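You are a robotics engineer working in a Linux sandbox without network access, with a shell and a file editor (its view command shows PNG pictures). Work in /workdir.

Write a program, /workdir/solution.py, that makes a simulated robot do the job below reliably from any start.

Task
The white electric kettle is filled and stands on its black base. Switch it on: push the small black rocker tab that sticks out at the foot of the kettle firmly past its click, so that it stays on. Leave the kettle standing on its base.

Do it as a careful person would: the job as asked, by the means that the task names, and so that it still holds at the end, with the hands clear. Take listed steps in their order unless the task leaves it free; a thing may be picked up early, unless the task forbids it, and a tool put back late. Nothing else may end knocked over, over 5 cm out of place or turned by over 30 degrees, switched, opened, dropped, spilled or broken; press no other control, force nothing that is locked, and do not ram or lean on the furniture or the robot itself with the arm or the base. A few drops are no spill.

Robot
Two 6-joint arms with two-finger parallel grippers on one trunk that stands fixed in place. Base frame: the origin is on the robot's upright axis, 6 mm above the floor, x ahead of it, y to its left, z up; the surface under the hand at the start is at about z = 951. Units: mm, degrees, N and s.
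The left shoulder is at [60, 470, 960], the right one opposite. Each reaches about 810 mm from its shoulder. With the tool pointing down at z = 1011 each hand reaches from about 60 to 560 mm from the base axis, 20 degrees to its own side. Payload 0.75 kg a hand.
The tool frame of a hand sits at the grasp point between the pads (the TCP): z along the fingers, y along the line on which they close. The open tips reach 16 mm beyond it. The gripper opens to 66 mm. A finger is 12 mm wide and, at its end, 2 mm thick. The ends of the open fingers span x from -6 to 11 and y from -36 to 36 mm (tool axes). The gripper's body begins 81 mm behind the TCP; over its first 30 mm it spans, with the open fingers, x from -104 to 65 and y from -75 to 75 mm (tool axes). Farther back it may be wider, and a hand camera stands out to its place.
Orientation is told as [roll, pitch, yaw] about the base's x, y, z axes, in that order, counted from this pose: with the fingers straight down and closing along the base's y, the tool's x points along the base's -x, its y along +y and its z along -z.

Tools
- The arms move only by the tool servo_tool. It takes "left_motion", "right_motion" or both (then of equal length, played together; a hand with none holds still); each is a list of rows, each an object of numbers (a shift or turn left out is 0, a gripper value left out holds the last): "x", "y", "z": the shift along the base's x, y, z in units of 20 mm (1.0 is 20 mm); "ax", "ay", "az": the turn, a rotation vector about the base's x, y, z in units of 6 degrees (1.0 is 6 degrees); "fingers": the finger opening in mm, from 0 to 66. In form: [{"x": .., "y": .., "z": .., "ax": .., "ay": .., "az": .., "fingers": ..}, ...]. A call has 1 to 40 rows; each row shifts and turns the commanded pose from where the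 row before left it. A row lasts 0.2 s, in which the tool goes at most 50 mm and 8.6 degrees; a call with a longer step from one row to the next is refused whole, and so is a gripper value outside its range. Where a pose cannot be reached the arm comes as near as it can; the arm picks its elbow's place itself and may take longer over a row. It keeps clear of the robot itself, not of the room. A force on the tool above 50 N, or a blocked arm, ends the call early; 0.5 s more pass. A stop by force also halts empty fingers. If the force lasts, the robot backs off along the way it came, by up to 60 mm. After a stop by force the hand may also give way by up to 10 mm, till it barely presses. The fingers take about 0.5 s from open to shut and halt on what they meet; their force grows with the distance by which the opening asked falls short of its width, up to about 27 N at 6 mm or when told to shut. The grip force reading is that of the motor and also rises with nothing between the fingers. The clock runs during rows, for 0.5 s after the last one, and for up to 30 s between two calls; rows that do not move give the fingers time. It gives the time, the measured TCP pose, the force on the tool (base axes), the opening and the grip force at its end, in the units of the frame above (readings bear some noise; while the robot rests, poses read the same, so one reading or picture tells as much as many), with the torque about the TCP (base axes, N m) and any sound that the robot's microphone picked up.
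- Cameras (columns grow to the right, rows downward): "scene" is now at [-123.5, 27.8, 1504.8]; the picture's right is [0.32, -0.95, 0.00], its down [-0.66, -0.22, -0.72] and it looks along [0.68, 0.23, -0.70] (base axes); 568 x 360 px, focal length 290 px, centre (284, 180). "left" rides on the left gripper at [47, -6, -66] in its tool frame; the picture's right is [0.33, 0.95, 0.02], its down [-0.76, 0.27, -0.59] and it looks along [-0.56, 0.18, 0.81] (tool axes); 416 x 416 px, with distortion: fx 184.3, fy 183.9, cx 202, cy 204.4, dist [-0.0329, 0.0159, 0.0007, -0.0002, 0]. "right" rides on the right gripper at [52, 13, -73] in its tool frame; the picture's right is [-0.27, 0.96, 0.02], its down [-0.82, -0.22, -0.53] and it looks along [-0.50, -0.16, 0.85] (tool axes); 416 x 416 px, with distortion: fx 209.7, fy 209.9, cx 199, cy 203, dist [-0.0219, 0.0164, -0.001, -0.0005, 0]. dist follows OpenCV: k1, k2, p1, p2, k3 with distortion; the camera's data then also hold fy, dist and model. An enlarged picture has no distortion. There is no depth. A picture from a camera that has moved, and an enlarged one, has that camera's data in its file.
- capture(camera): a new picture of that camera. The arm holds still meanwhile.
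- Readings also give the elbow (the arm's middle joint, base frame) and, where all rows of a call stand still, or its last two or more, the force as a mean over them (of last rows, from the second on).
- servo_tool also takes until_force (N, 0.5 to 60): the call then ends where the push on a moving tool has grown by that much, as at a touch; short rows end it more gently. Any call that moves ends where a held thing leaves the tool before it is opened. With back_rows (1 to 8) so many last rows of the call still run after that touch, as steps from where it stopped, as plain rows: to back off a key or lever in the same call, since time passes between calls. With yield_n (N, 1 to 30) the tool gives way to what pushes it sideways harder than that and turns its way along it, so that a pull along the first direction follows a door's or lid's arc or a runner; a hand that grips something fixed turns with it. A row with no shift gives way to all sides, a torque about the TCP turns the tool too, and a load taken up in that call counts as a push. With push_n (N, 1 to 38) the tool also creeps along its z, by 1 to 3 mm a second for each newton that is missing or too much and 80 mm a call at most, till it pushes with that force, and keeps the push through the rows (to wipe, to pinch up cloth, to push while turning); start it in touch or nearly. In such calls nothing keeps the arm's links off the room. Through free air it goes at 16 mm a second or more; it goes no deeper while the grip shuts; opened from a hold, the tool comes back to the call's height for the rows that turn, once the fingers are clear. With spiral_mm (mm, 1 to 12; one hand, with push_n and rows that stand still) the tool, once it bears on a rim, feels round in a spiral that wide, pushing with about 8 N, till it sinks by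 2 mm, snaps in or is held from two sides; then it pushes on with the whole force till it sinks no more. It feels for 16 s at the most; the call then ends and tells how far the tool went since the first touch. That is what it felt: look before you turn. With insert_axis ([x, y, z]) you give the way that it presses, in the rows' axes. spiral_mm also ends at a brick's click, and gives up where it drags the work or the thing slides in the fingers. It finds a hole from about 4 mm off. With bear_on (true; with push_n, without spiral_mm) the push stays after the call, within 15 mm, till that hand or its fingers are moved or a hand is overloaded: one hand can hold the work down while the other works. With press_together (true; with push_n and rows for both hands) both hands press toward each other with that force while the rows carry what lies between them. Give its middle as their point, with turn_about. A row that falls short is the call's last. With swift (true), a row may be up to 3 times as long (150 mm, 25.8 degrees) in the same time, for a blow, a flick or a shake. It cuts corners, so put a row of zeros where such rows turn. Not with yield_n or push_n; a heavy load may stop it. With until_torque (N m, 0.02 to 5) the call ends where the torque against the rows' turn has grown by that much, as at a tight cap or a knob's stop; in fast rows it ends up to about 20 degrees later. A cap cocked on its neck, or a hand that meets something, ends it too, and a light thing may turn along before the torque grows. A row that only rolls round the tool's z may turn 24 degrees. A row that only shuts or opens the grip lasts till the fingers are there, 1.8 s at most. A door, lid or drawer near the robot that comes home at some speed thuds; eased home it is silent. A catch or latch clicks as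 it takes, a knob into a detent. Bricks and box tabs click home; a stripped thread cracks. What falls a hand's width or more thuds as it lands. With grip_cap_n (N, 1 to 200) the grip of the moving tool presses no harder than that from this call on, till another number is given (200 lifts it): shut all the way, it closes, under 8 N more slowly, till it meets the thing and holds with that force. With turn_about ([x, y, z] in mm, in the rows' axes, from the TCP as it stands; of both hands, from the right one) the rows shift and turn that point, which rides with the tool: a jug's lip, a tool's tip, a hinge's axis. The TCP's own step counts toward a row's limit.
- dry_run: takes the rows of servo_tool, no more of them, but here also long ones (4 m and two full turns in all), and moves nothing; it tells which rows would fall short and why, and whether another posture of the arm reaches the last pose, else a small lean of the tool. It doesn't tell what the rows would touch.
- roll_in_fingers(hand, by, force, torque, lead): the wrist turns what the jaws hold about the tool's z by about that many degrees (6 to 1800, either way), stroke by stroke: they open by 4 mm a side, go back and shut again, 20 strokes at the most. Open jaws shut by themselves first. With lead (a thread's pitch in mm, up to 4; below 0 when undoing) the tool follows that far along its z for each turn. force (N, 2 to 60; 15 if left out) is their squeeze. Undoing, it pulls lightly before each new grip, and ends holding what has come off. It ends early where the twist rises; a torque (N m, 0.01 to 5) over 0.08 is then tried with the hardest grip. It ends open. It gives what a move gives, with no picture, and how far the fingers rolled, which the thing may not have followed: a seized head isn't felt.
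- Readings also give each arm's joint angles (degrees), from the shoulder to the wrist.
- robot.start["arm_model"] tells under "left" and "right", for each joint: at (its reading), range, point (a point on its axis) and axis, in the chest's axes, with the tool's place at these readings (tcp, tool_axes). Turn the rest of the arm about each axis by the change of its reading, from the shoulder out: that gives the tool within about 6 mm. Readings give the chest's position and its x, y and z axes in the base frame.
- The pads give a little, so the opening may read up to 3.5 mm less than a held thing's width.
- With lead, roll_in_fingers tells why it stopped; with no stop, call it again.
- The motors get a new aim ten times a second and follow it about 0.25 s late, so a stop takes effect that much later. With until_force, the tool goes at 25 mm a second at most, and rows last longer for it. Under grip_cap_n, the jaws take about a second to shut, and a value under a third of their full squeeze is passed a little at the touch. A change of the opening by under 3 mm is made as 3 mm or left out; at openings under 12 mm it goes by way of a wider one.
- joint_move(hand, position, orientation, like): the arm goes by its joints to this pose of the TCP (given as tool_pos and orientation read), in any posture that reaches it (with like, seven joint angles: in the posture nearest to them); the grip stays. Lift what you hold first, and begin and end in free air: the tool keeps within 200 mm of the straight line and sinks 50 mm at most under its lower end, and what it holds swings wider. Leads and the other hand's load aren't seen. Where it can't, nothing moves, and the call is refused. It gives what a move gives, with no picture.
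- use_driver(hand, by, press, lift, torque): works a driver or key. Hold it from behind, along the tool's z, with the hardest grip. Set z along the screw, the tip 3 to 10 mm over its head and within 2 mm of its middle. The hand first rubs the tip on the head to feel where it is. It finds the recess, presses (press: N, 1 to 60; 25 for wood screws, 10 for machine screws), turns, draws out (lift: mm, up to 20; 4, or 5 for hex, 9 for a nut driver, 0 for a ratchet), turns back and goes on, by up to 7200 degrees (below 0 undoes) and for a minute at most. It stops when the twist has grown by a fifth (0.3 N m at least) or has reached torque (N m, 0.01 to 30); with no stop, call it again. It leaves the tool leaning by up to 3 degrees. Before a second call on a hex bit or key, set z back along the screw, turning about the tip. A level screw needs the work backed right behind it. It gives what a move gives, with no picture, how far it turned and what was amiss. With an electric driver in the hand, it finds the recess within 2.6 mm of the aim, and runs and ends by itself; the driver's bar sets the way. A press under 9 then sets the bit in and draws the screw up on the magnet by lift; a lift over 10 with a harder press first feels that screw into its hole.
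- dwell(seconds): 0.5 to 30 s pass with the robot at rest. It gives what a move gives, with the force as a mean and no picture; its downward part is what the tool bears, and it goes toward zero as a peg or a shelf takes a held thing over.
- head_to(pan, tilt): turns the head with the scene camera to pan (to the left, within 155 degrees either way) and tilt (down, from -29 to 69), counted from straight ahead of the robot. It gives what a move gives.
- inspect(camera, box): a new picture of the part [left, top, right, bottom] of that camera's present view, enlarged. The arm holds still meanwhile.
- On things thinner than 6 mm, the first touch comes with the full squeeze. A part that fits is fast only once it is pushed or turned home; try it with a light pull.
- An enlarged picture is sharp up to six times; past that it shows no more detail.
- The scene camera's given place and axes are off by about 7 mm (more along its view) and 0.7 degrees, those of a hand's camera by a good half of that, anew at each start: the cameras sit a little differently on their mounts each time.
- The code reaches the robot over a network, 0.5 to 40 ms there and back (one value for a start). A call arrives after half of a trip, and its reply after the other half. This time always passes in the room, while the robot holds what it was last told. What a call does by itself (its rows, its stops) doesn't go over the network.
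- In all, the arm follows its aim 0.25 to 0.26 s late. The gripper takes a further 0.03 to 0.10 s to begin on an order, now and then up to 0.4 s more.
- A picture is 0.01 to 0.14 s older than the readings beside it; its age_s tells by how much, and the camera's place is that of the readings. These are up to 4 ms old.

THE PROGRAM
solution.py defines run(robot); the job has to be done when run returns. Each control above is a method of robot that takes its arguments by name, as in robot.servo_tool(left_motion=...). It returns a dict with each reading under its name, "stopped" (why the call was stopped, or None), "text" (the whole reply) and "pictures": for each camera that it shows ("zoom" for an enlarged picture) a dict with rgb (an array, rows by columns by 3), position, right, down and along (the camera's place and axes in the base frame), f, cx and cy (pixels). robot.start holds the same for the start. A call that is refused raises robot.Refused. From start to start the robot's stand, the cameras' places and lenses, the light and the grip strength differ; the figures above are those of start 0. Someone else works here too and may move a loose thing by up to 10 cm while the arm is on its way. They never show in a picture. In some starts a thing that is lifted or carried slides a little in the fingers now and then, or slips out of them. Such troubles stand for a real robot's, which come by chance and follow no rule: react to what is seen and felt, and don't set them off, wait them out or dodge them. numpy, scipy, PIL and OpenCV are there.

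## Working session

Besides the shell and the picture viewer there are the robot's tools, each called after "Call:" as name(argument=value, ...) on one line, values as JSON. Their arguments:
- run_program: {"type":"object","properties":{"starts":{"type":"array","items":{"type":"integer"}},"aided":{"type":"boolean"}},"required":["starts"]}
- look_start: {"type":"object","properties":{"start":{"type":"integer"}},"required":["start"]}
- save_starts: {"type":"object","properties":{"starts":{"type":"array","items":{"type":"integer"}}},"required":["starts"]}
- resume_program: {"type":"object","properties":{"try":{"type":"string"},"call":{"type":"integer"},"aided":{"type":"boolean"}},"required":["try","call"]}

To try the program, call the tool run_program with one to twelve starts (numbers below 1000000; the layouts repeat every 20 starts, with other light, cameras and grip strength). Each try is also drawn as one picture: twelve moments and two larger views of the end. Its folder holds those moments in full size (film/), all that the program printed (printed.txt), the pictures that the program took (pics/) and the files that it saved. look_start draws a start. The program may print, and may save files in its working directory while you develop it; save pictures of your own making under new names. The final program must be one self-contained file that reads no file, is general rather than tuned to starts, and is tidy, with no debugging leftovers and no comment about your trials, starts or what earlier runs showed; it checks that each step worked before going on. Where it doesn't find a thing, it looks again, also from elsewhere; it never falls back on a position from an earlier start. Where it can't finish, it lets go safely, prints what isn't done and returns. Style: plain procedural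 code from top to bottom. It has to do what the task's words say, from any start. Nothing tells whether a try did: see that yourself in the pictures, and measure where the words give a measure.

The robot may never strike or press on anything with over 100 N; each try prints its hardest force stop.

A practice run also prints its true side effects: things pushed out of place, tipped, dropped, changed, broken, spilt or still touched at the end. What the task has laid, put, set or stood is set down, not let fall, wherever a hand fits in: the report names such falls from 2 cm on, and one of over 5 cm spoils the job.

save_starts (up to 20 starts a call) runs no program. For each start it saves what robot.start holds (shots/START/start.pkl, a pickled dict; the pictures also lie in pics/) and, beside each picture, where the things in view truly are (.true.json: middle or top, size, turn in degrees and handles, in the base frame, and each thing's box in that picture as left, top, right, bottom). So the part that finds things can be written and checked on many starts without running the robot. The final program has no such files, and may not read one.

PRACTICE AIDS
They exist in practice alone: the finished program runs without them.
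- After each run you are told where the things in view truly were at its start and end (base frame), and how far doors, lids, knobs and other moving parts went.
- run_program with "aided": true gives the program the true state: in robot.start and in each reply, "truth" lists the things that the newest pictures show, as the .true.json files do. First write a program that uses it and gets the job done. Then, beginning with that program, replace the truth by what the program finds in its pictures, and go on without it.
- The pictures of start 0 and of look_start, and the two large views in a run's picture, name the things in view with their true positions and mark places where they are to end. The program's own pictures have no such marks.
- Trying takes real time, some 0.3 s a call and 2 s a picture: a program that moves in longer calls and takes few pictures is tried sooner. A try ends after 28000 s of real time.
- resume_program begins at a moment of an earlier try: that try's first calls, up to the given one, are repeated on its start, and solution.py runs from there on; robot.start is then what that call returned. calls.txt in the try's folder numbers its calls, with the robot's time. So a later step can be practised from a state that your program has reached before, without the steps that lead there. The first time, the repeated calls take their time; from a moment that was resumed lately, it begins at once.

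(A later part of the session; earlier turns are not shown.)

```bash
cd /workdir; cat > solution.py <<'EOF'
import numpy as np, pickle, cv2
from scipy.spatial.transform import Rotation as Rot
np.set_printoptions(precision=1,suppress=True,linewidth=200)
R0=np.diag([-1.,1,-1])
def proj(p,X):
    d=np.array(X,float)-p['position']; z=d@p['along']
    return np.array([p['cx']+p['f']*(d@p['right'])/z,p['cy']+p['f']*(d@p['down'])/z]),z
def pose(r,h):
    return np.array(r[h+'_tool_pos']),Rot.from_euler('xyz',r[h+'_orientation'],degrees=True).as_matrix()@R0
def run(robot):
    r=robot.start
    cmd={h:pose(r,h) for h in ('left','right')}
    moves=[];pics=[]
    def move(h,P,R,step=30,**kw):
        p,Rc=cmd[h]
        d=np.array(P)-p; w=Rot.from_matrix(R@Rc.T).as_rotvec(degrees=True)
        n=int(max(1,np.ceil(np.linalg.norm(d)/step),np.ceil(np.linalg.norm(w)/6)))
        row=dict(zip(('x','y','z','ax','ay','az'),map(float,np.r_[d/20,w/6]/n)))
        r=robot.servo_tool(**{h+'_motion':[row]*n+[{}]*2},**kw)
        cmd[h]=(np.array(P,float),R)
        moves.append((h,cmd[h],r))
        if r['stopped']: print(r['stopped'])
        return r
    sw=[x for x in r['truth'] if x['name']=='kettle switch'][0]
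    c=np.array(sw['centre']); inw=np.array(sw['pivot'])-c; inw/=np.linalg.norm(inw)
    up=np.array([0,0,1.]); side=np.cross(up,inw)
    yaw=np.degrees(np.arctan2(inw[1],inw[0]))
    R=Rot.from_euler('xyz',[0,-53,yaw+8],degrees=True).as_matrix()@R0
    if r['left_tool_pos'][1]<300: r=move('left',[250,330,1170],R0)
    if r['right_tool_pos'][1]>-300: r=move('right',[260,-330,1170],R0)
    r=robot.head_to(pan=0,tilt=33)
    def zoom(cam,p,X,half,tag):
        u,z=proj(p,X); h=half*p['f']/z
        b=robot.inspect(camera=cam,box=[int(max(0,u[0]-h)),int(max(0,u[1]-h)),int(min(p['rgb'].shape[1],u[0]+h)),int(min(p['rgb'].shape[0],u[1]+h))])
        pics.append((tag,r,b['pictures']['zoom'],b['truth']))
    def look(cam,tag,half=None,X=None):
        a=robot.capture(camera=cam); pics.append((tag,r,a['pictures'][cam],a['truth']))
        if half: zoom(cam,a['pictures'][cam],X,half,tag+'_zoom')
    mid=c+inw*105+up*75
    look('scene','scene',165,mid)
    r=move('right',c-inw*170+up*140,R); look('right','far',170,mid)
    r=move('right',c-inw*90+up*90,R); look('right','mid',100,c+inw*40+up*20)
    r=robot.servo_tool(right_motion=[{'fingers':0}])
    H=c-inw*35+up*85
    r=move('right',H,R,15); look('right','hover')
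    rng=np.random.default_rng(1)
    for d in ([0,0,10],[0,0,20],[0,0,30],[0,0,40],[0,0,30],[0,0,20],[0,0,10],[0,0,0],[0,0,-10],[-5,0,-10],[-10,0,-10],[-20,0,0],[-15,0,0],[-10,0,0],[-5,0,0],[0,0,0],[0,5,0],[0,10,0],[0,20,0],[0,15,0],[0,10,0],[0,5,0],[0,0,0],[0,-10,0],[0,0,0]):
        r=move('right',H+d[0]*inw+d[1]*side+d[2]*up,R,8)
    r=move('right',c-inw*22+up*50,R,8); look('right','low')
    r=move('right',c-inw*170+up*170,R)
    r=move('right',*pose(robot.start,'right'))
    pickle.dump((robot.start,moves,pics),open('log.pkl','wb'))
EOF
```

```text
(no output)
```

Call:
run_program(starts=[0,4,2,18,15,9,6,13], aided=true)

```text
start 0: the program ran to its end; ended at 49 s after 41 calls; force stops 0; side effects: none; picture: runs/006_start0/film.png
truly, at the start (base frame, mm): kettle switch middle [568.0, 34.0, 991.0], turned to 0.0 degrees (shut 0.0, open 14.0); dish brush middle [345.0, -560.0, 973.0], turned -77.0 degrees
truly, at the end (base frame, mm): kettle switch middle [568.0, 34.0, 991.0], turned to 0.0 degrees (shut 0.0, open 14.0); dish brush middle [345.0, -560.0, 973.0], turned -77.0 degrees
truly, parts that move: kettle switch turns from 0 (shut) to 14 (open) degrees: 0 at the start, 0 to 0 on the way, 0 at the end; kettle lid turns from 0 (shut) to 82 (open) degrees: -0 at the start, -0 to -0 on the way, -0 at the end; food waste caddy lid turns from 0 (shut) to 108 (open) degrees: -0 at the start, -0 to -0 on the way, -0 at the end; food waste caddy handle turns from -94 (shut) to 94 (open) degrees: -94 at the start, -94 to -94 on the way, -94 at the end

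start 4: the program ran to its end; ended at 50 s after 42 calls; force stops 0; side effects: none; picture: runs/006_start4/film.png
truly, at the start (base frame, mm): kettle switch middle [533.0, -132.0, 880.0], turned to 0.0 degrees (shut 0.0, open 14.0); tea towel middle [388.0, -149.0, 847.0], its own corners [[270.0, -293.0, 846.0], [275.0, -292.0, 847.0], [274.0, -286.0, 849.0], [275.0, -282.0, 851.0]], 26% lying open; food waste caddy lid middle [654.0, -392.0, 1020.0], turned to -0.0 degrees (shut 0.0, open 108.0); kettle lid middle [626.0, -92.0, 1043.0], turned to -0.0 degrees (shut 0.0, open 82.0); food waste caddy middle [655.0, -392.0, 929.0], turned -80.0 degrees; kettle middle [623.0, -117.0, 950.0], turned -95.0 degrees; dish brush middle [276.0, -603.0, 863.0], turned -95.0 degrees; food waste caddy handle middle [734.0, -378.0, 982.0], turned to -94.0 degrees (shut -94.0, open 94.0); kettle base middle [626.0, -88.0, 856.0], turned -95.0 degrees
truly, at the end (base frame, mm): kettle switch middle [533.0, -132.0, 880.0], turned to 0.0 degrees (shut 0.0, open 14.0); tea towel middle [388.0, -149.0, 847.0], its own corners [[270.0, -293.0, 846.0], [275.0, -292.0, 847.0], [274.0, -286.0, 849.0], [275.0, -282.0, 851.0]], 26% lying open; food waste caddy lid middle [654.0, -392.0, 1020.0], turned to -0.0 degrees (shut 0.0, open 108.0); kettle lid middle [626.0, -92.0, 1043.0], turned to -0.0 degrees (shut 0.0, open 82.0); food waste caddy middle [655.0, -392.0, 929.0], turned -80.0 degrees; kettle middle [623.0, -117.0, 950.0], turned -95.0 degrees; dish brush middle [276.0, -603.0, 863.0], turned -95.0 degrees; food waste caddy handle middle [734.0, -378.0, 982.0], turned to -94.0 degrees (shut -94.0, open 94.0)
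truly, parts that move: kettle switch turns from 0 (shut) to 14 (open) degrees: 0 at the start, 0 to 0 on the way, 0 at the end; food waste caddy lid turns from 0 (shut) to 108 (open) degrees: -0 at the start, -0 to -0 on the way, -0 at the end; kettle lid turns from 0 (shut) to 82 (open) degrees: -0 at the start, -0 to -0 on the way, -0 at the end; food waste caddy handle turns from -94 (shut) to 94 (open) degrees: -94 at the start, -94 to -94 on the way, -94 at the end; wall cupboard light button slides from 0 (shut) to 2 (open) mm: -0 at the start, -0 to -0 on the way, -0 at the end

start 2: the program ran to its end; ended at 52 s after 43 calls; force stops 0; side effects: none; picture: runs/006_start2/film.png
truly, at the start (base frame, mm): kettle switch middle [514.0, -39.0, 913.0], turned to 0.0 degrees (shut 0.0, open 14.0); tea towel middle [363.0, -58.0, 880.0], its own corners [[241.0, -208.0, 878.0], [246.0, -207.0, 880.0], [245.0, -200.0, 881.0], [246.0, -195.0, 883.0]], 26% lying open; kettle lid middle [610.0, 2.0, 1082.0], turned to -0.0 degrees (shut 0.0, open 82.0); kettle middle [607.0, -24.0, 986.0], turned -95.0 degrees; food waste caddy lid middle [642.0, -308.0, 1078.0], turned to -0.0 degrees (shut 0.0, open 108.0); kettle base middle [610.0, 6.0, 888.0], turned -95.0 degrees
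truly, at the end (base frame, mm): kettle switch middle [514.0, -39.0, 913.0], turned to 0.0 degrees (shut 0.0, open 14.0); tea towel middle [363.0, -58.0, 880.0], its own corners [[241.0, -208.0, 878.0], [246.0, -207.0, 880.0], [245.0, -200.0, 881.0], [246.0, -195.0, 883.0]], 26% lying open; kettle lid middle [610.0, 2.0, 1082.0], turned to -0.0 degrees (shut 0.0, open 82.0); kettle middle [607.0, -24.0, 986.0], turned -95.0 degrees; food waste caddy lid middle [642.0, -308.0, 1078.0], turned to -0.0 degrees (shut 0.0, open 108.0)
truly, parts that move: kettle switch turns from 0 (shut) to 14 (open) degrees: 0 at the start, 0 to 0 on the way, 0 at the end; kettle lid turns from 0 (shut) to 82 (open) degrees: -0 at the start, -0 to -0 on the way, -0 at the end; food waste caddy lid turns from 0 (shut) to 108 (open) degrees: -0 at the start, -0 to -0 on the way, -0 at the end; food waste caddy handle turns from -94 (shut) to 94 (open) degrees: -94 at the start, -94 to -94 on the way, -94 at the end; wall cupboard light button slides from 0 (shut) to 2 (open) mm: -0 at the start, -0 to -0 on the way, -0 at the end

start 18: the program ran to its end; ended at 53 s after 43 calls; force stops 0; side effects: none; picture: runs/006_start18/film.png
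truly, at the start (base frame, mm): kettle switch middle [553.0, 34.0, 879.0], turned to 0.0 degrees (shut 0.0, open 14.0); tea towel middle [414.0, -11.0, 846.0], its own corners [[326.0, -175.0, 844.0], [330.0, -173.0, 846.0], [329.0, -167.0, 847.0], [328.0, -163.0, 849.0]], 26% lying open; kettle lid middle [636.0, 92.0, 1041.0], turned to -0.0 degrees (shut 0.0, open 82.0); kettle middle [639.0, 66.0, 948.0], turned -84.0 degrees; food waste caddy lid middle [680.0, -193.0, 1036.0], turned to -0.0 degrees (shut 0.0, open 108.0)
truly, at the end (base frame, mm): kettle switch middle [553.0, 34.0, 879.0], turned to 0.0 degrees (shut 0.0, open 14.0); tea towel middle [414.0, -11.0, 846.0], its own corners [[326.0, -175.0, 844.0], [330.0, -173.0, 846.0], [329.0, -167.0, 847.0], [328.0, -163.0, 849.0]], 26% lying open; food waste caddy lid middle [680.0, -193.0, 1036.0], turned to -0.0 degrees (shut 0.0, open 108.0); kettle lid middle [636.0, 92.0, 1041.0], turned to -0.0 degrees (shut 0.0, open 82.0)
truly, parts that move: kettle switch turns from 0 (shut) to 14 (open) degrees: 0 at the start, 0 to 0 on the way, 0 at the end; kettle lid turns from 0 (shut) to 82 (open) degrees: -0 at the start, -0 to -0 on the way, -0 at the end; food waste caddy lid turns from 0 (shut) to 108 (open) degrees: -0 at the start, -0 to -0 on the way, -0 at the end; food waste caddy handle turns from -94 (shut) to 94 (open) degrees: -94 at the start, -94 to -94 on the way, -94 at the end; wall cupboard light button slides from 0 (shut) to 2 (open) mm: -0 at the start, -0 to -0 on the way, -0 at the end

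start 15: the program ran to its end; ended at 48 s after 41 calls; force stops 0; side effects: none; picture: runs/006_start15/film.png
truly, at the start (base frame, mm): kettle switch middle [597.0, -44.0, 1010.0], turned to 0.0 degrees (shut 0.0, open 14.0); dish brush middle [283.0, -580.0, 989.0], turned -100.0 degrees; food waste caddy lid middle [698.0, -313.0, 1171.0], turned to -0.0 degrees (shut 0.0, open 108.0); food waste caddy middle [699.0, -314.0, 1066.0], turned -145.0 degrees
truly, at the end (base frame, mm): kettle switch middle [597.0, -44.0, 1010.0], turned to 0.0 degrees (shut 0.0, open 14.0); dish brush middle [283.0, -580.0, 989.0], turned -100.0 degrees; food waste caddy lid middle [698.0, -313.0, 1171.0], turned to -0.0 degrees (shut 0.0, open 108.0); food waste caddy middle [699.0, -314.0, 1066.0], turned -145.0 degrees
truly, parts that move: kettle switch turns from 0 (shut) to 14 (open) degrees: 0 at the start, 0 to 0 on the way, 0 at the end; food waste caddy lid turns from 0 (shut) to 108 (open) degrees: -0 at the start, -0 to -0 on the way, -0 at the end; kettle lid turns from 0 (shut) to 82 (open) degrees: -0 at the start, -0 to -0 on the way, -0 at the end; food waste caddy handle turns from -94 (shut) to 94 (open) degrees: -94 at the start, -94 to -94 on the way, -94 at the end

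start 9: the program ran to its end; ended at 47 s after 41 calls; force stops 0; side effects: none; picture: runs/006_start9/film.png
truly, at the start (base frame, mm): kettle switch middle [572.0, -106.0, 987.0], turned to 0.0 degrees (shut 0.0, open 14.0); dish brush middle [278.0, -656.0, 968.0], turned -85.0 degrees; tea towel middle [409.0, -129.0, 950.0], its own corners [[280.0, -294.0, 949.0], [285.0, -293.0, 950.0], [284.0, -286.0, 952.0], [285.0, -281.0, 954.0]], 26% lying open; food waste caddy lid middle [724.0, -413.0, 1160.0], turned to -0.0 degrees (shut 0.0, open 108.0); food waste caddy middle [725.0, -413.0, 1050.0], turned -64.0 degrees
truly, at the end (base frame, mm): kettle switch middle [572.0, -106.0, 987.0], turned to 0.0 degrees (shut 0.0, open 14.0); dish brush middle [278.0, -656.0, 968.0], turned -85.0 degrees; tea towel middle [409.0, -129.0, 950.0], its own corners [[280.0, -294.0, 949.0], [285.0, -293.0, 950.0], [284.0, -286.0, 952.0], [285.0, -281.0, 954.0]], 26% lying open; food waste caddy lid middle [724.0, -413.0, 1160.0], turned to -0.0 degrees (shut 0.0, open 108.0); food waste caddy middle [725.0, -413.0, 1050.0], turned -64.0 degrees
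truly, parts that move: kettle switch turns from 0 (shut) to 14 (open) degrees: 0 at the start, 0 to 0 on the way, 0 at the end; food waste caddy lid turns from 0 (shut) to 108 (open) degrees: -0 at the start, -0 to -0 on the way, -0 at the end; kettle lid turns from 0 (shut) to 82 (open) degrees: -0 at the start, -0 to -0 on the way, -0 at the end; food waste caddy handle turns from -94 (shut) to 94 (open) degrees: -94 at the start, -94 to -94 on the way, -94 at the end; wall cupboard light button slides from 0 (shut) to 2 (open) mm: -0 at the start, -0 to -0 on the way, -0 at the end

start 6: the program ran to its end; ended at 48 s after 41 calls; force stops 0; side effects: none; picture: runs/006_start6/film.png
truly, at the start (base frame, mm): kettle switch middle [574.0, 36.0, 987.0], turned to 0.0 degrees (shut 0.0, open 14.0); dish brush middle [419.0, -541.0, 969.0], turned -135.0 degrees
truly, at the end (base frame, mm): kettle switch middle [574.0, 36.0, 987.0], turned to 0.0 degrees (shut 0.0, open 14.0); dish brush middle [419.0, -541.0, 969.0], turned -135.0 degrees
truly, parts that move: kettle switch turns from 0 (shut) to 14 (open) degrees: 0 at the start, 0 to 0 on the way, 0 at the end; kettle lid turns from 0 (shut) to 82 (open) degrees: -0 at the start, -0 to -0 on the way, -0 at the end; food waste caddy lid turns from 0 (shut) to 108 (open) degrees: -0 at the start, -0 to -0 on the way, -0 at the end; food waste caddy handle turns from -94 (shut) to 94 (open) degrees: -94 at the start, -94 to -94 on the way, -94 at the end; wall cupboard light button slides from 0 (shut) to 2 (open) mm: -0 at the start, -0 to -0 on the way, -0 at the end

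start 13: the program ran to its end; ended at 52 s after 43 calls; force stops 0; side effects: none; picture: runs/006_start13/film.png
truly, at the start (base frame, mm): kettle switch middle [506.0, -79.0, 900.0], turned to 0.0 degrees (shut 0.0, open 14.0); tea towel middle [359.0, -110.0, 867.0], its own corners [[251.0, -267.0, 865.0], [256.0, -265.0, 867.0], [254.0, -259.0, 868.0], [255.0, -254.0, 870.0]], 26% lying open; kettle lid middle [597.0, -30.0, 1067.0], turned to -0.0 degrees (shut 0.0, open 82.0); food waste caddy lid middle [626.0, -307.0, 1037.0], turned to -0.0 degrees (shut 0.0, open 108.0); kettle middle [597.0, -57.0, 972.0], turned -90.0 degrees; food waste caddy middle [626.0, -307.0, 947.0], turned -61.0 degrees; kettle base middle [597.0, -27.0, 875.0], turned -90.0 degrees; food waste caddy handle middle [704.0, -264.0, 1000.0], turned to -94.0 degrees (shut -94.0, open 94.0)
truly, at the end (base frame, mm): kettle switch middle [506.0, -79.0, 900.0], turned to 0.0 degrees (shut 0.0, open 14.0); tea towel middle [359.0, -110.0, 867.0], its own corners [[251.0, -267.0, 865.0], [256.0, -265.0, 867.0], [254.0, -259.0, 868.0], [255.0, -254.0, 870.0]], 26% lying open; kettle lid middle [597.0, -30.0, 1067.0], turned to -0.0 degrees (shut 0.0, open 82.0); food waste caddy lid middle [626.0, -307.0, 1037.0], turned to -0.0 degrees (shut 0.0, open 108.0); kettle middle [597.0, -57.0, 972.0], turned -90.0 degrees; food waste caddy middle [626.0, -307.0, 947.0], turned -61.0 degrees; kettle base middle [597.0, -27.0, 875.0], turned -90.0 degrees; food waste caddy handle middle [704.0, -264.0, 1000.0], turned to -94.0 degrees (shut -94.0, open 94.0)
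truly, parts that move: kettle switch turns from 0 (shut) to 14 (open) degrees: 0 at the start, 0 to 0 on the way, 0 at the end; kettle lid turns from 0 (shut) to 82 (open) degrees: -0 at the start, -0 to -0 on the way, -0 at the end; food waste caddy lid turns from 0 (shut) to 108 (open) degrees: -0 at the start, -0 to -0 on the way, -0 at the end; food waste caddy handle turns from -94 (shut) to 94 (open) degrees: -94 at the start, -94 to -94 on the way, -94 at the end; wall cupboard light button slides from 0 (shut) to 2 (open) mm: -0 at the start, -0 to -0 on the way, -0 at the end
```

```bash
cd /workdir; mkdir -p dev; cat > dev/kin.py <<'EOF'
import numpy as np
from scipy.spatial.transform import Rotation as Rot
R0=np.diag([-1.,1,-1])
J=[0,1,3,4,5,6]
def model(s,h):
    m=s['arm_model'][h]; A=np.array(s['chest axes']).T; o=np.array(s['chest position'])
    return dict(at=np.array(m['at'])[J],point=np.array(m['point'])[J]@A.T+o,axis=np.array(m['axis'])[J]@A.T,tcp=A@m['tcp']+o,R=Rot.from_matrix(A@np.array(m['tool_axes']).T).as_matrix(),range=np.array(m['range'])[J])
def fk(m,q):
    R=np.eye(3);t=np.zeros(3);ax=[];pt=[]
    Ts=Rot.from_rotvec(m['axis']*np.radians(q-m['at'])[:,None]).as_matrix()
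    for a,p,T in zip(m['axis'],m['point'],Ts):
        ax.append(R@a);pt.append(R@p+t)
        t=t+R@(p-T@p);R=R@T
    P=R@m['tcp']+t
    ax=np.array(ax)
    return P,R@m['R'],np.vstack([np.radians(np.cross(ax,P-pt)).T,ax.T])
def ik(m,P,R,q):
    q=np.array(q,float)
    for i in range(100):
        p,r,Jc=fk(m,q)
        e=np.r_[P-p,Rot.from_matrix(R@r.T).as_rotvec(degrees=True)]
        if np.abs(e).max()<1e-3:break
        d=Jc.T@np.linalg.solve(Jc@Jc.T+1e-4*np.eye(6),e)
        q=np.clip(q+d*min(1,10/np.abs(d).max()),*m['range'].T)
    return q
EOF
cat > dev/sysid.py <<'EOF'
import pickle,sys
from kin import *
np.set_printoptions(precision=2,suppress=True,linewidth=200,floatmode='fixed',sign=' ')
for s in sys.argv[1:]:
    st,moves,pics=pickle.load(open(f'../runs/006_start{s}/log.pkl','rb'))
    m=model(st,'right'); qp=np.array(st['right_joint angles'])[J]
    print('start',s)
    for h,(P,R),r in moves:
        if h!='right':continue
        q=np.array(r['right_joint angles'])[J]
        qc=ik(m,P,R,q)
        print('dq',np.clip(q-qp,-9.9,9.9),'e',qc-q,'dP',np.array(r['right_tool_pos'])-P,'fk %.1f'%np.linalg.norm(fk(m,q)[0]-r['right_tool_pos']),q[[2,4]])
        qp=q
EOF
cd dev; python3 sysid.py 0 4
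```

```text
start 0
dq [ 9.90  9.90 -5.70 -9.90 -9.90  9.90] e [ 0.18  0.55 -1.60  0.02  0.47 -0.52] dP [-1.17 -4.15 -6.70] fk 0.5 [ 85.20  37.80]
dq [-2.80  9.90 -9.90  3.20 -3.10 -4.30] e [-0.13  0.37 -1.53  0.14  0.49 -0.44] dP [-3.14 -1.71 -6.70] fk 0.2 [ 71.60  34.70]
dq [-1.60  9.90 -9.90  3.40  6.60 -4.40] e [-0.13  0.63 -2.35  0.21  1.42 -0.44] dP [-3.12  0.01 -7.10] fk 0.8 [ 51.20  41.30]
dq [ 0.00  0.20 -2.30  0.30  2.10 -0.50] e [-0.13  0.78 -2.59  0.17  1.49 -0.31] dP [-3.02 -0.49 -6.80] fk 0.5 [ 48.90  43.40]
dq [ 0.00  0.60 -2.90  0.20  2.40 -0.20] e [-0.13  0.69 -2.52  0.23  1.40 -0.48] dP [-2.32 -0.29 -7.70] fk 0.2 [ 46.00  45.80]
dq [ 0.00  0.50 -3.00  0.40  2.30 -0.50] e [-0.13  0.90 -2.72  0.07  1.58 -0.34] dP [-2.12 -0.09 -7.10] fk 0.8 [ 43.00  48.10]
dq [ 0.00  1.00 -3.50  0.10  2.70 -0.20] e [-0.13  0.87 -2.93  0.20  1.60 -0.51] dP [-1.52 -0.09 -7.60] fk 0.7 [ 39.50  50.80]
dq [ 0.00  0.10  2.50  0.00 -2.20  0.10] e [-0.13 -0.20 -1.72 -0.03  1.08 -0.24] dP [ -0.62   1.91 -13.30] fk 0.3 [ 42.00  48.60]
dq [ 0.00  0.10  3.20 -0.30 -2.50  0.30] e [-0.13 -1.01 -1.72  0.03  1.10 -0.18] dP [  0.38   2.81 -22.60] fk 0.2 [ 45.20  46.10]
dq [ 0.00  0.10  2.50 -0.30 -2.10  0.40] e [-0.13 -1.62 -1.39  0.07  0.89 -0.21] dP [  0.68   3.61 -27.30] fk 0.7 [ 47.70  44.00]
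dq [ 0.00  0.10  3.00 -0.30 -2.50  0.40] e [-0.13 -2.07 -1.85  0.11  1.22 -0.24] dP [  0.58   3.61 -35.30] fk 0.9 [ 50.70  41.50]
dq [ 0.00 -0.20  2.10 -0.20 -2.00  0.30] e [-0.13 -2.09 -1.65  0.02  1.15 -0.16] dP [ -0.12   3.51 -35.50] fk 0.8 [ 52.80  39.50]
dq [ 0.00 -1.60  2.80 -0.40 -1.10  0.50] e [-0.00 -1.87 -2.05  0.10  1.26 -0.25] dP [  0.38   1.53 -35.20] fk 0.6 [ 55.60  38.40]
dq [ 0.10 -1.00  1.50 -0.30 -0.60  0.40] e [ 0.03 -2.19 -1.28  0.08  0.94 -0.24] dP [  1.98   1.55 -34.00] fk 0.6 [ 57.10  37.80]
dq [ 0.20 -2.30  2.00 -0.30  0.10  0.40] e [ 0.11 -2.37 -1.00  0.07  1.07 -0.25] dP [  3.18   2.88 -32.60] fk 0.6 [ 59.10  37.90]
dq [ 0.00  0.00 -1.10  0.10  0.80 -0.20] e [-0.03 -1.10 -2.03  0.29  1.11 -0.45] dP [ -0.42   0.86 -25.20] fk 1.1 [ 58.00  38.70]
dq [ 0.00 -0.10 -2.20  0.30  0.80 -0.40] e [-0.17  0.31 -2.08  0.30  1.21 -0.46] dP [-3.02  0.45 -9.60] fk 0.8 [ 55.80  39.50]
dq [-0.10  0.90 -1.80  0.30  0.70 -0.40] e [-0.20  0.79 -2.64  0.31  1.48 -0.45] dP [-3.52 -0.27 -8.00] fk 0.6 [ 54.00  40.20]
dq [-0.10  1.20 -2.10  0.30  0.80 -0.30] e [-0.23  1.03 -3.05  0.31  1.72 -0.54] dP [-4.32 -0.99 -7.60] fk 0.3 [ 51.90  41.00]
dq [ 0.10  0.30 -0.60 -0.30  0.30  0.30] e [ 0.20  1.11 -3.11  0.03  1.77 -0.12] dP [-1.40 -3.78 -7.30] fk 0.5 [ 51.30  41.30]
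dq [ 0.60  0.70 -1.10 -0.60  0.60  0.80] e [ 0.12  0.80 -2.70  0.06  1.53 -0.22] dP [-1.18 -2.38 -8.50] fk 0.8 [ 50.20  41.90]
dq [ 1.00  0.90 -1.60 -1.00  0.80  1.20] e [ 0.17  0.75 -2.61 -0.02  1.53 -0.07] dP [-0.35 -2.88 -7.60] fk 0.2 [ 48.60  42.70]
dq [-0.20  0.00  0.00  0.20  0.00 -0.20] e [-0.15  0.32 -1.84  0.31  1.12 -0.54] dP [-2.47  0.62 -7.90] fk 0.8 [ 48.60  42.70]
dq [-0.50  0.10  0.90  0.50 -0.50 -0.70] e [-0.18 -0.20 -2.00  0.36  1.23 -0.52] dP [ -1.68   1.02 -14.60] fk 0.4 [ 49.50  42.20]
dq [-0.40  0.00  0.00  0.60  0.00 -0.70] e [-0.30 -0.59 -1.31  0.33  0.87 -0.52] dP [ -1.40   2.62 -14.70] fk 0.5 [ 49.50  42.20]
dq [-0.50  0.00  1.00  0.50 -0.50 -0.60] e [-0.33 -0.97 -1.65  0.41  1.02 -0.64] dP [ -1.52   3.21 -21.90] fk 0.2 [ 50.50  41.70]
dq [-1.20  0.00  1.10  1.40 -0.60 -1.60] e [-0.20 -1.66 -1.54  0.20  0.99 -0.53] dP [ -0.05   3.31 -29.70] fk 0.4 [ 51.60  41.10]
dq [ 0.80  0.00 -0.40 -1.00  0.20  1.10] e [ 0.07 -0.97 -2.35  0.01  1.42 -0.14] dP [  0.68  -0.29 -26.70] fk 0.5 [ 51.20  41.30]
dq [ 0.00  1.40  0.60 -0.40 -4.00  0.60] e [-0.27  0.86 -1.97  0.21  1.19 -0.46] dP [-4.33  0.35 -2.10] fk 0.2 [ 51.80  37.30]
dq [ 4.70 -9.90  9.90 -5.00  5.80  6.20] e [ 0.08 -1.65 -0.84  0.12  0.86 -0.30] dP [  3.93   4.45 -20.20] fk 0.3 [ 78.30  43.10]
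dq [-9.90 -9.90  9.90  9.90  9.90 -9.90] e [ 0.05 -0.43 -0.59 -0.30  0.26  0.23] dP [ 1.00  1.00 -4.40] fk 0.5 [  91.50  108.60]
start 4
dq [ 9.90 -9.50  9.90 -9.90 -9.90  6.40] e [ 0.01  0.85 -0.11 -0.40 -0.25  0.46] dP [-1.33 -1.13  4.90] fk 0.5 [ 129.00   14.90]
dq [-4.00  9.90 -9.10 -9.90 -9.40  9.90] e [-0.04  0.76 -1.20  0.85  0.18 -0.88] dP [-5.22 -2.84 -1.70] fk 0.5 [ 119.90    5.50]
dq [-1.70  9.50 -9.90  9.90  0.90 -9.90] e [-0.18  0.51 -1.18 -0.84  0.73  0.49] dP [-5.21  0.07 -1.70] fk 0.4 [ 107.90    6.40]
dq [-0.10  0.00 -0.90  4.80  1.70 -4.90] e [-0.08 -0.42 -1.09 -1.54  0.68  1.25] dP [ -4.61  -0.33 -10.10] fk 0.5 [ 107.00    8.10]
dq [-0.20 -0.10 -0.80  3.90  1.70 -4.30] e [ 0.12 -1.19 -1.17 -2.63  0.67  2.70] dP [ -3.61  -1.33 -18.40] fk 0.3 [ 106.20    9.80]
dq [ 0.00 -0.30 -1.00  1.70  1.80 -1.70] e [ 0.12 -1.72 -1.11 -2.30  0.59  2.33] dP [ -3.21  -0.93 -23.30] fk 0.4 [ 105.20   11.60]
dq [ 0.00 -0.80 -1.00  0.80  1.80 -0.80] e [ 0.12 -1.69 -1.11 -1.57  0.53  1.56] dP [ -2.61  -0.93 -23.40] fk 0.5 [ 104.20   13.40]
dq [ 0.00  0.00  0.10 -0.60 -1.30  0.60] e [ 0.12 -0.92 -0.21 -2.50  0.09  2.53] dP [ -0.91   0.47 -11.00] fk 0.6 [ 104.30   12.10]
dq [ 0.00  0.00  0.90 -1.70 -1.80  1.70] e [ 0.12 -0.09 -0.17 -2.83  0.17  2.90] dP [-0.81  0.47 -2.10] fk 0.3 [ 105.20   10.30]
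dq [ 0.00  0.20  1.00 -2.40 -1.70  2.30] e [ 0.12  0.58 -0.29 -3.24  0.18  3.45] dP [-1.81 -0.23  2.80] fk 0.8 [ 106.20    8.60]
dq [ 0.00  1.00  1.00 -3.80 -1.80  3.80] e [ 0.12  0.51 -0.48 -3.54  0.33  3.79] dP [-1.71 -0.33  2.30] fk 0.6 [ 107.20    6.80]
dq [ 0.00  1.00  0.70 -5.60 -1.60  5.70] e [ 0.12  0.49 -0.42 -4.41  0.35  4.60] dP [-1.51 -0.43  2.70] fk 0.8 [ 107.90    5.20]
dq [ 0.00  0.00  1.00 -3.60 -0.20  3.80] e [ 0.27 -0.29 -0.23 -3.97  0.26  4.04] dP [-0.31 -1.45 -3.80] fk 0.5 [ 108.90    5.00]
dq [ 0.00  0.00  1.20 -3.50 -0.30  3.40] e [ 0.42 -1.07 -0.26 -3.94  0.29  4.22] dP [ -0.11  -2.17 -11.40] fk 0.8 [ 110.10    4.70]
dq [ 0.40 -1.90  1.70  2.30  0.50 -1.90] e [ 0.33 -1.76 -0.41 -2.59  0.81  2.62] dP [  0.09  -1.10 -16.80] fk 0.8 [ 111.80    5.20]
dq [ 0.00  0.00 -0.30  2.50  0.20 -2.60] e [ 0.17 -0.97 -1.26 -2.45  0.86  2.48] dP [ -4.01  -2.49 -15.50] fk 0.7 [ 111.50    5.40]
dq [ 0.00  0.00 -1.10  2.30  0.20 -2.40] e [ 0.02 -0.18 -1.32 -2.30  0.93  2.33] dP [-4.91 -1.67 -9.10] fk 0.3 [ 110.40    5.60]
dq [-0.10  0.10 -1.40  2.50  0.50 -2.50] e [-0.03  0.52 -1.09 -2.53  0.72  2.47] dP [-4.71 -0.45 -1.70] fk 0.4 [ 109.00    6.10]
dq [-0.10  0.90 -1.10  1.70  0.20 -1.80] e [-0.08  0.41 -1.18 -2.15  0.83  2.09] dP [-4.91 -0.43 -2.60] fk 0.2 [ 107.90    6.30]
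dq [ 0.30  0.20 -0.20 -3.30  0.30  3.50] e [ 0.35  0.38 -1.22 -2.71  0.85  2.86] dP [-2.73 -3.13 -2.70] fk 1.0 [ 107.70    6.60]
dq [ 0.60  0.00 -0.30 -3.30  0.40  3.70] e [ 0.47  0.55 -1.18 -2.89  0.81  3.04] dP [-2.54 -3.73 -1.90] fk 0.7 [ 107.40    7.00]
dq [ 1.50  0.50 -0.70 -7.10  0.80  7.90] e [ 0.39  0.42 -1.05 -1.66  0.82  1.79] dP [-2.38 -3.03 -2.10] fk 0.7 [ 106.70    7.80]
dq [-0.40  0.00  0.00  3.00 -0.10 -3.30] e [ 0.08  0.23 -0.76 -1.90  0.50  1.94] dP [-3.16 -1.13 -2.90] fk 0.5 [ 106.70    7.70]
dq [-0.70  0.00  0.00  3.30 -0.10 -3.70] e [ 0.07  0.05 -0.48 -2.09  0.21  2.13] dP [-2.34 -0.63 -3.00] fk 0.4 [ 106.70    7.60]
dq [-0.60  0.00  0.10  3.50 -0.40 -3.90] e [-0.05 -0.12 -0.32 -2.11  0.25  2.15] dP [-2.03  0.57 -3.10] fk 0.1 [ 106.80    7.20]
dq [-0.80  0.00  0.30  4.90 -0.20 -5.20] e [ 0.02 -0.29 -0.38 -3.14  0.13  3.09] dP [-2.41 -0.13 -5.30] fk 0.4 [ 107.10    7.00]
dq [-1.30  0.00  0.30  9.40 -0.30 -9.90] e [-0.13 -0.58 -0.23 -3.66 -0.07  3.59] dP [-2.47  1.27 -7.20] fk 0.5 [ 107.40    6.70]
dq [ 1.00  0.00  0.00 -8.90  0.00  9.50] e [ 0.32 -0.29 -0.68 -3.64  0.43  3.79] dP [-1.61 -2.13 -6.50] fk 0.6 [ 107.40    6.70]
dq [-0.20  4.70 -0.40 -9.90 -4.00  9.90] e [  0.16   0.60  -1.06 -13.10   0.24  13.14] dP [-4.50 -2.90 -2.30] fk 0.5 [ 107.00    2.70]
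dq [ 6.10 -9.90  9.90  9.90  9.90 -9.90] e [ 0.31 -1.03 -0.17 -1.19  0.49  1.23] dP [ 1.77  0.97 -7.30] fk 0.8 [ 125.00   19.90]
dq [-9.90  9.00 -9.90  9.90  9.90  3.10] e [-0.02  0.85 -0.72  0.13  0.25  0.41] dP [-2.90 -1.60  1.30] fk 0.3 [  83.60  103.00]
```

```bash
cd /workdir; python3 -c "
import pickle,cv2,numpy as np
rows=[]
for s in (4,18,15,6):
    st,moves,pics=pickle.load(open(f'runs/006_start{s}/log.pkl','rb'))
    d={t:p for t,r,p,tr in pics}
    im=np.zeros((416,400,3),np.uint8); im[:360]=d['scene_zoom']['rgb'][:,84:484,::-1]
    rows.append(np.hstack([im]+[d[k]['rgb'][::-1,::-1,::-1] for k in ('far_zoom','mid','mid_zoom','low')]))
cv2.imwrite('pics/a.png',np.vstack(rows))
"
```

```text
(no output)
```

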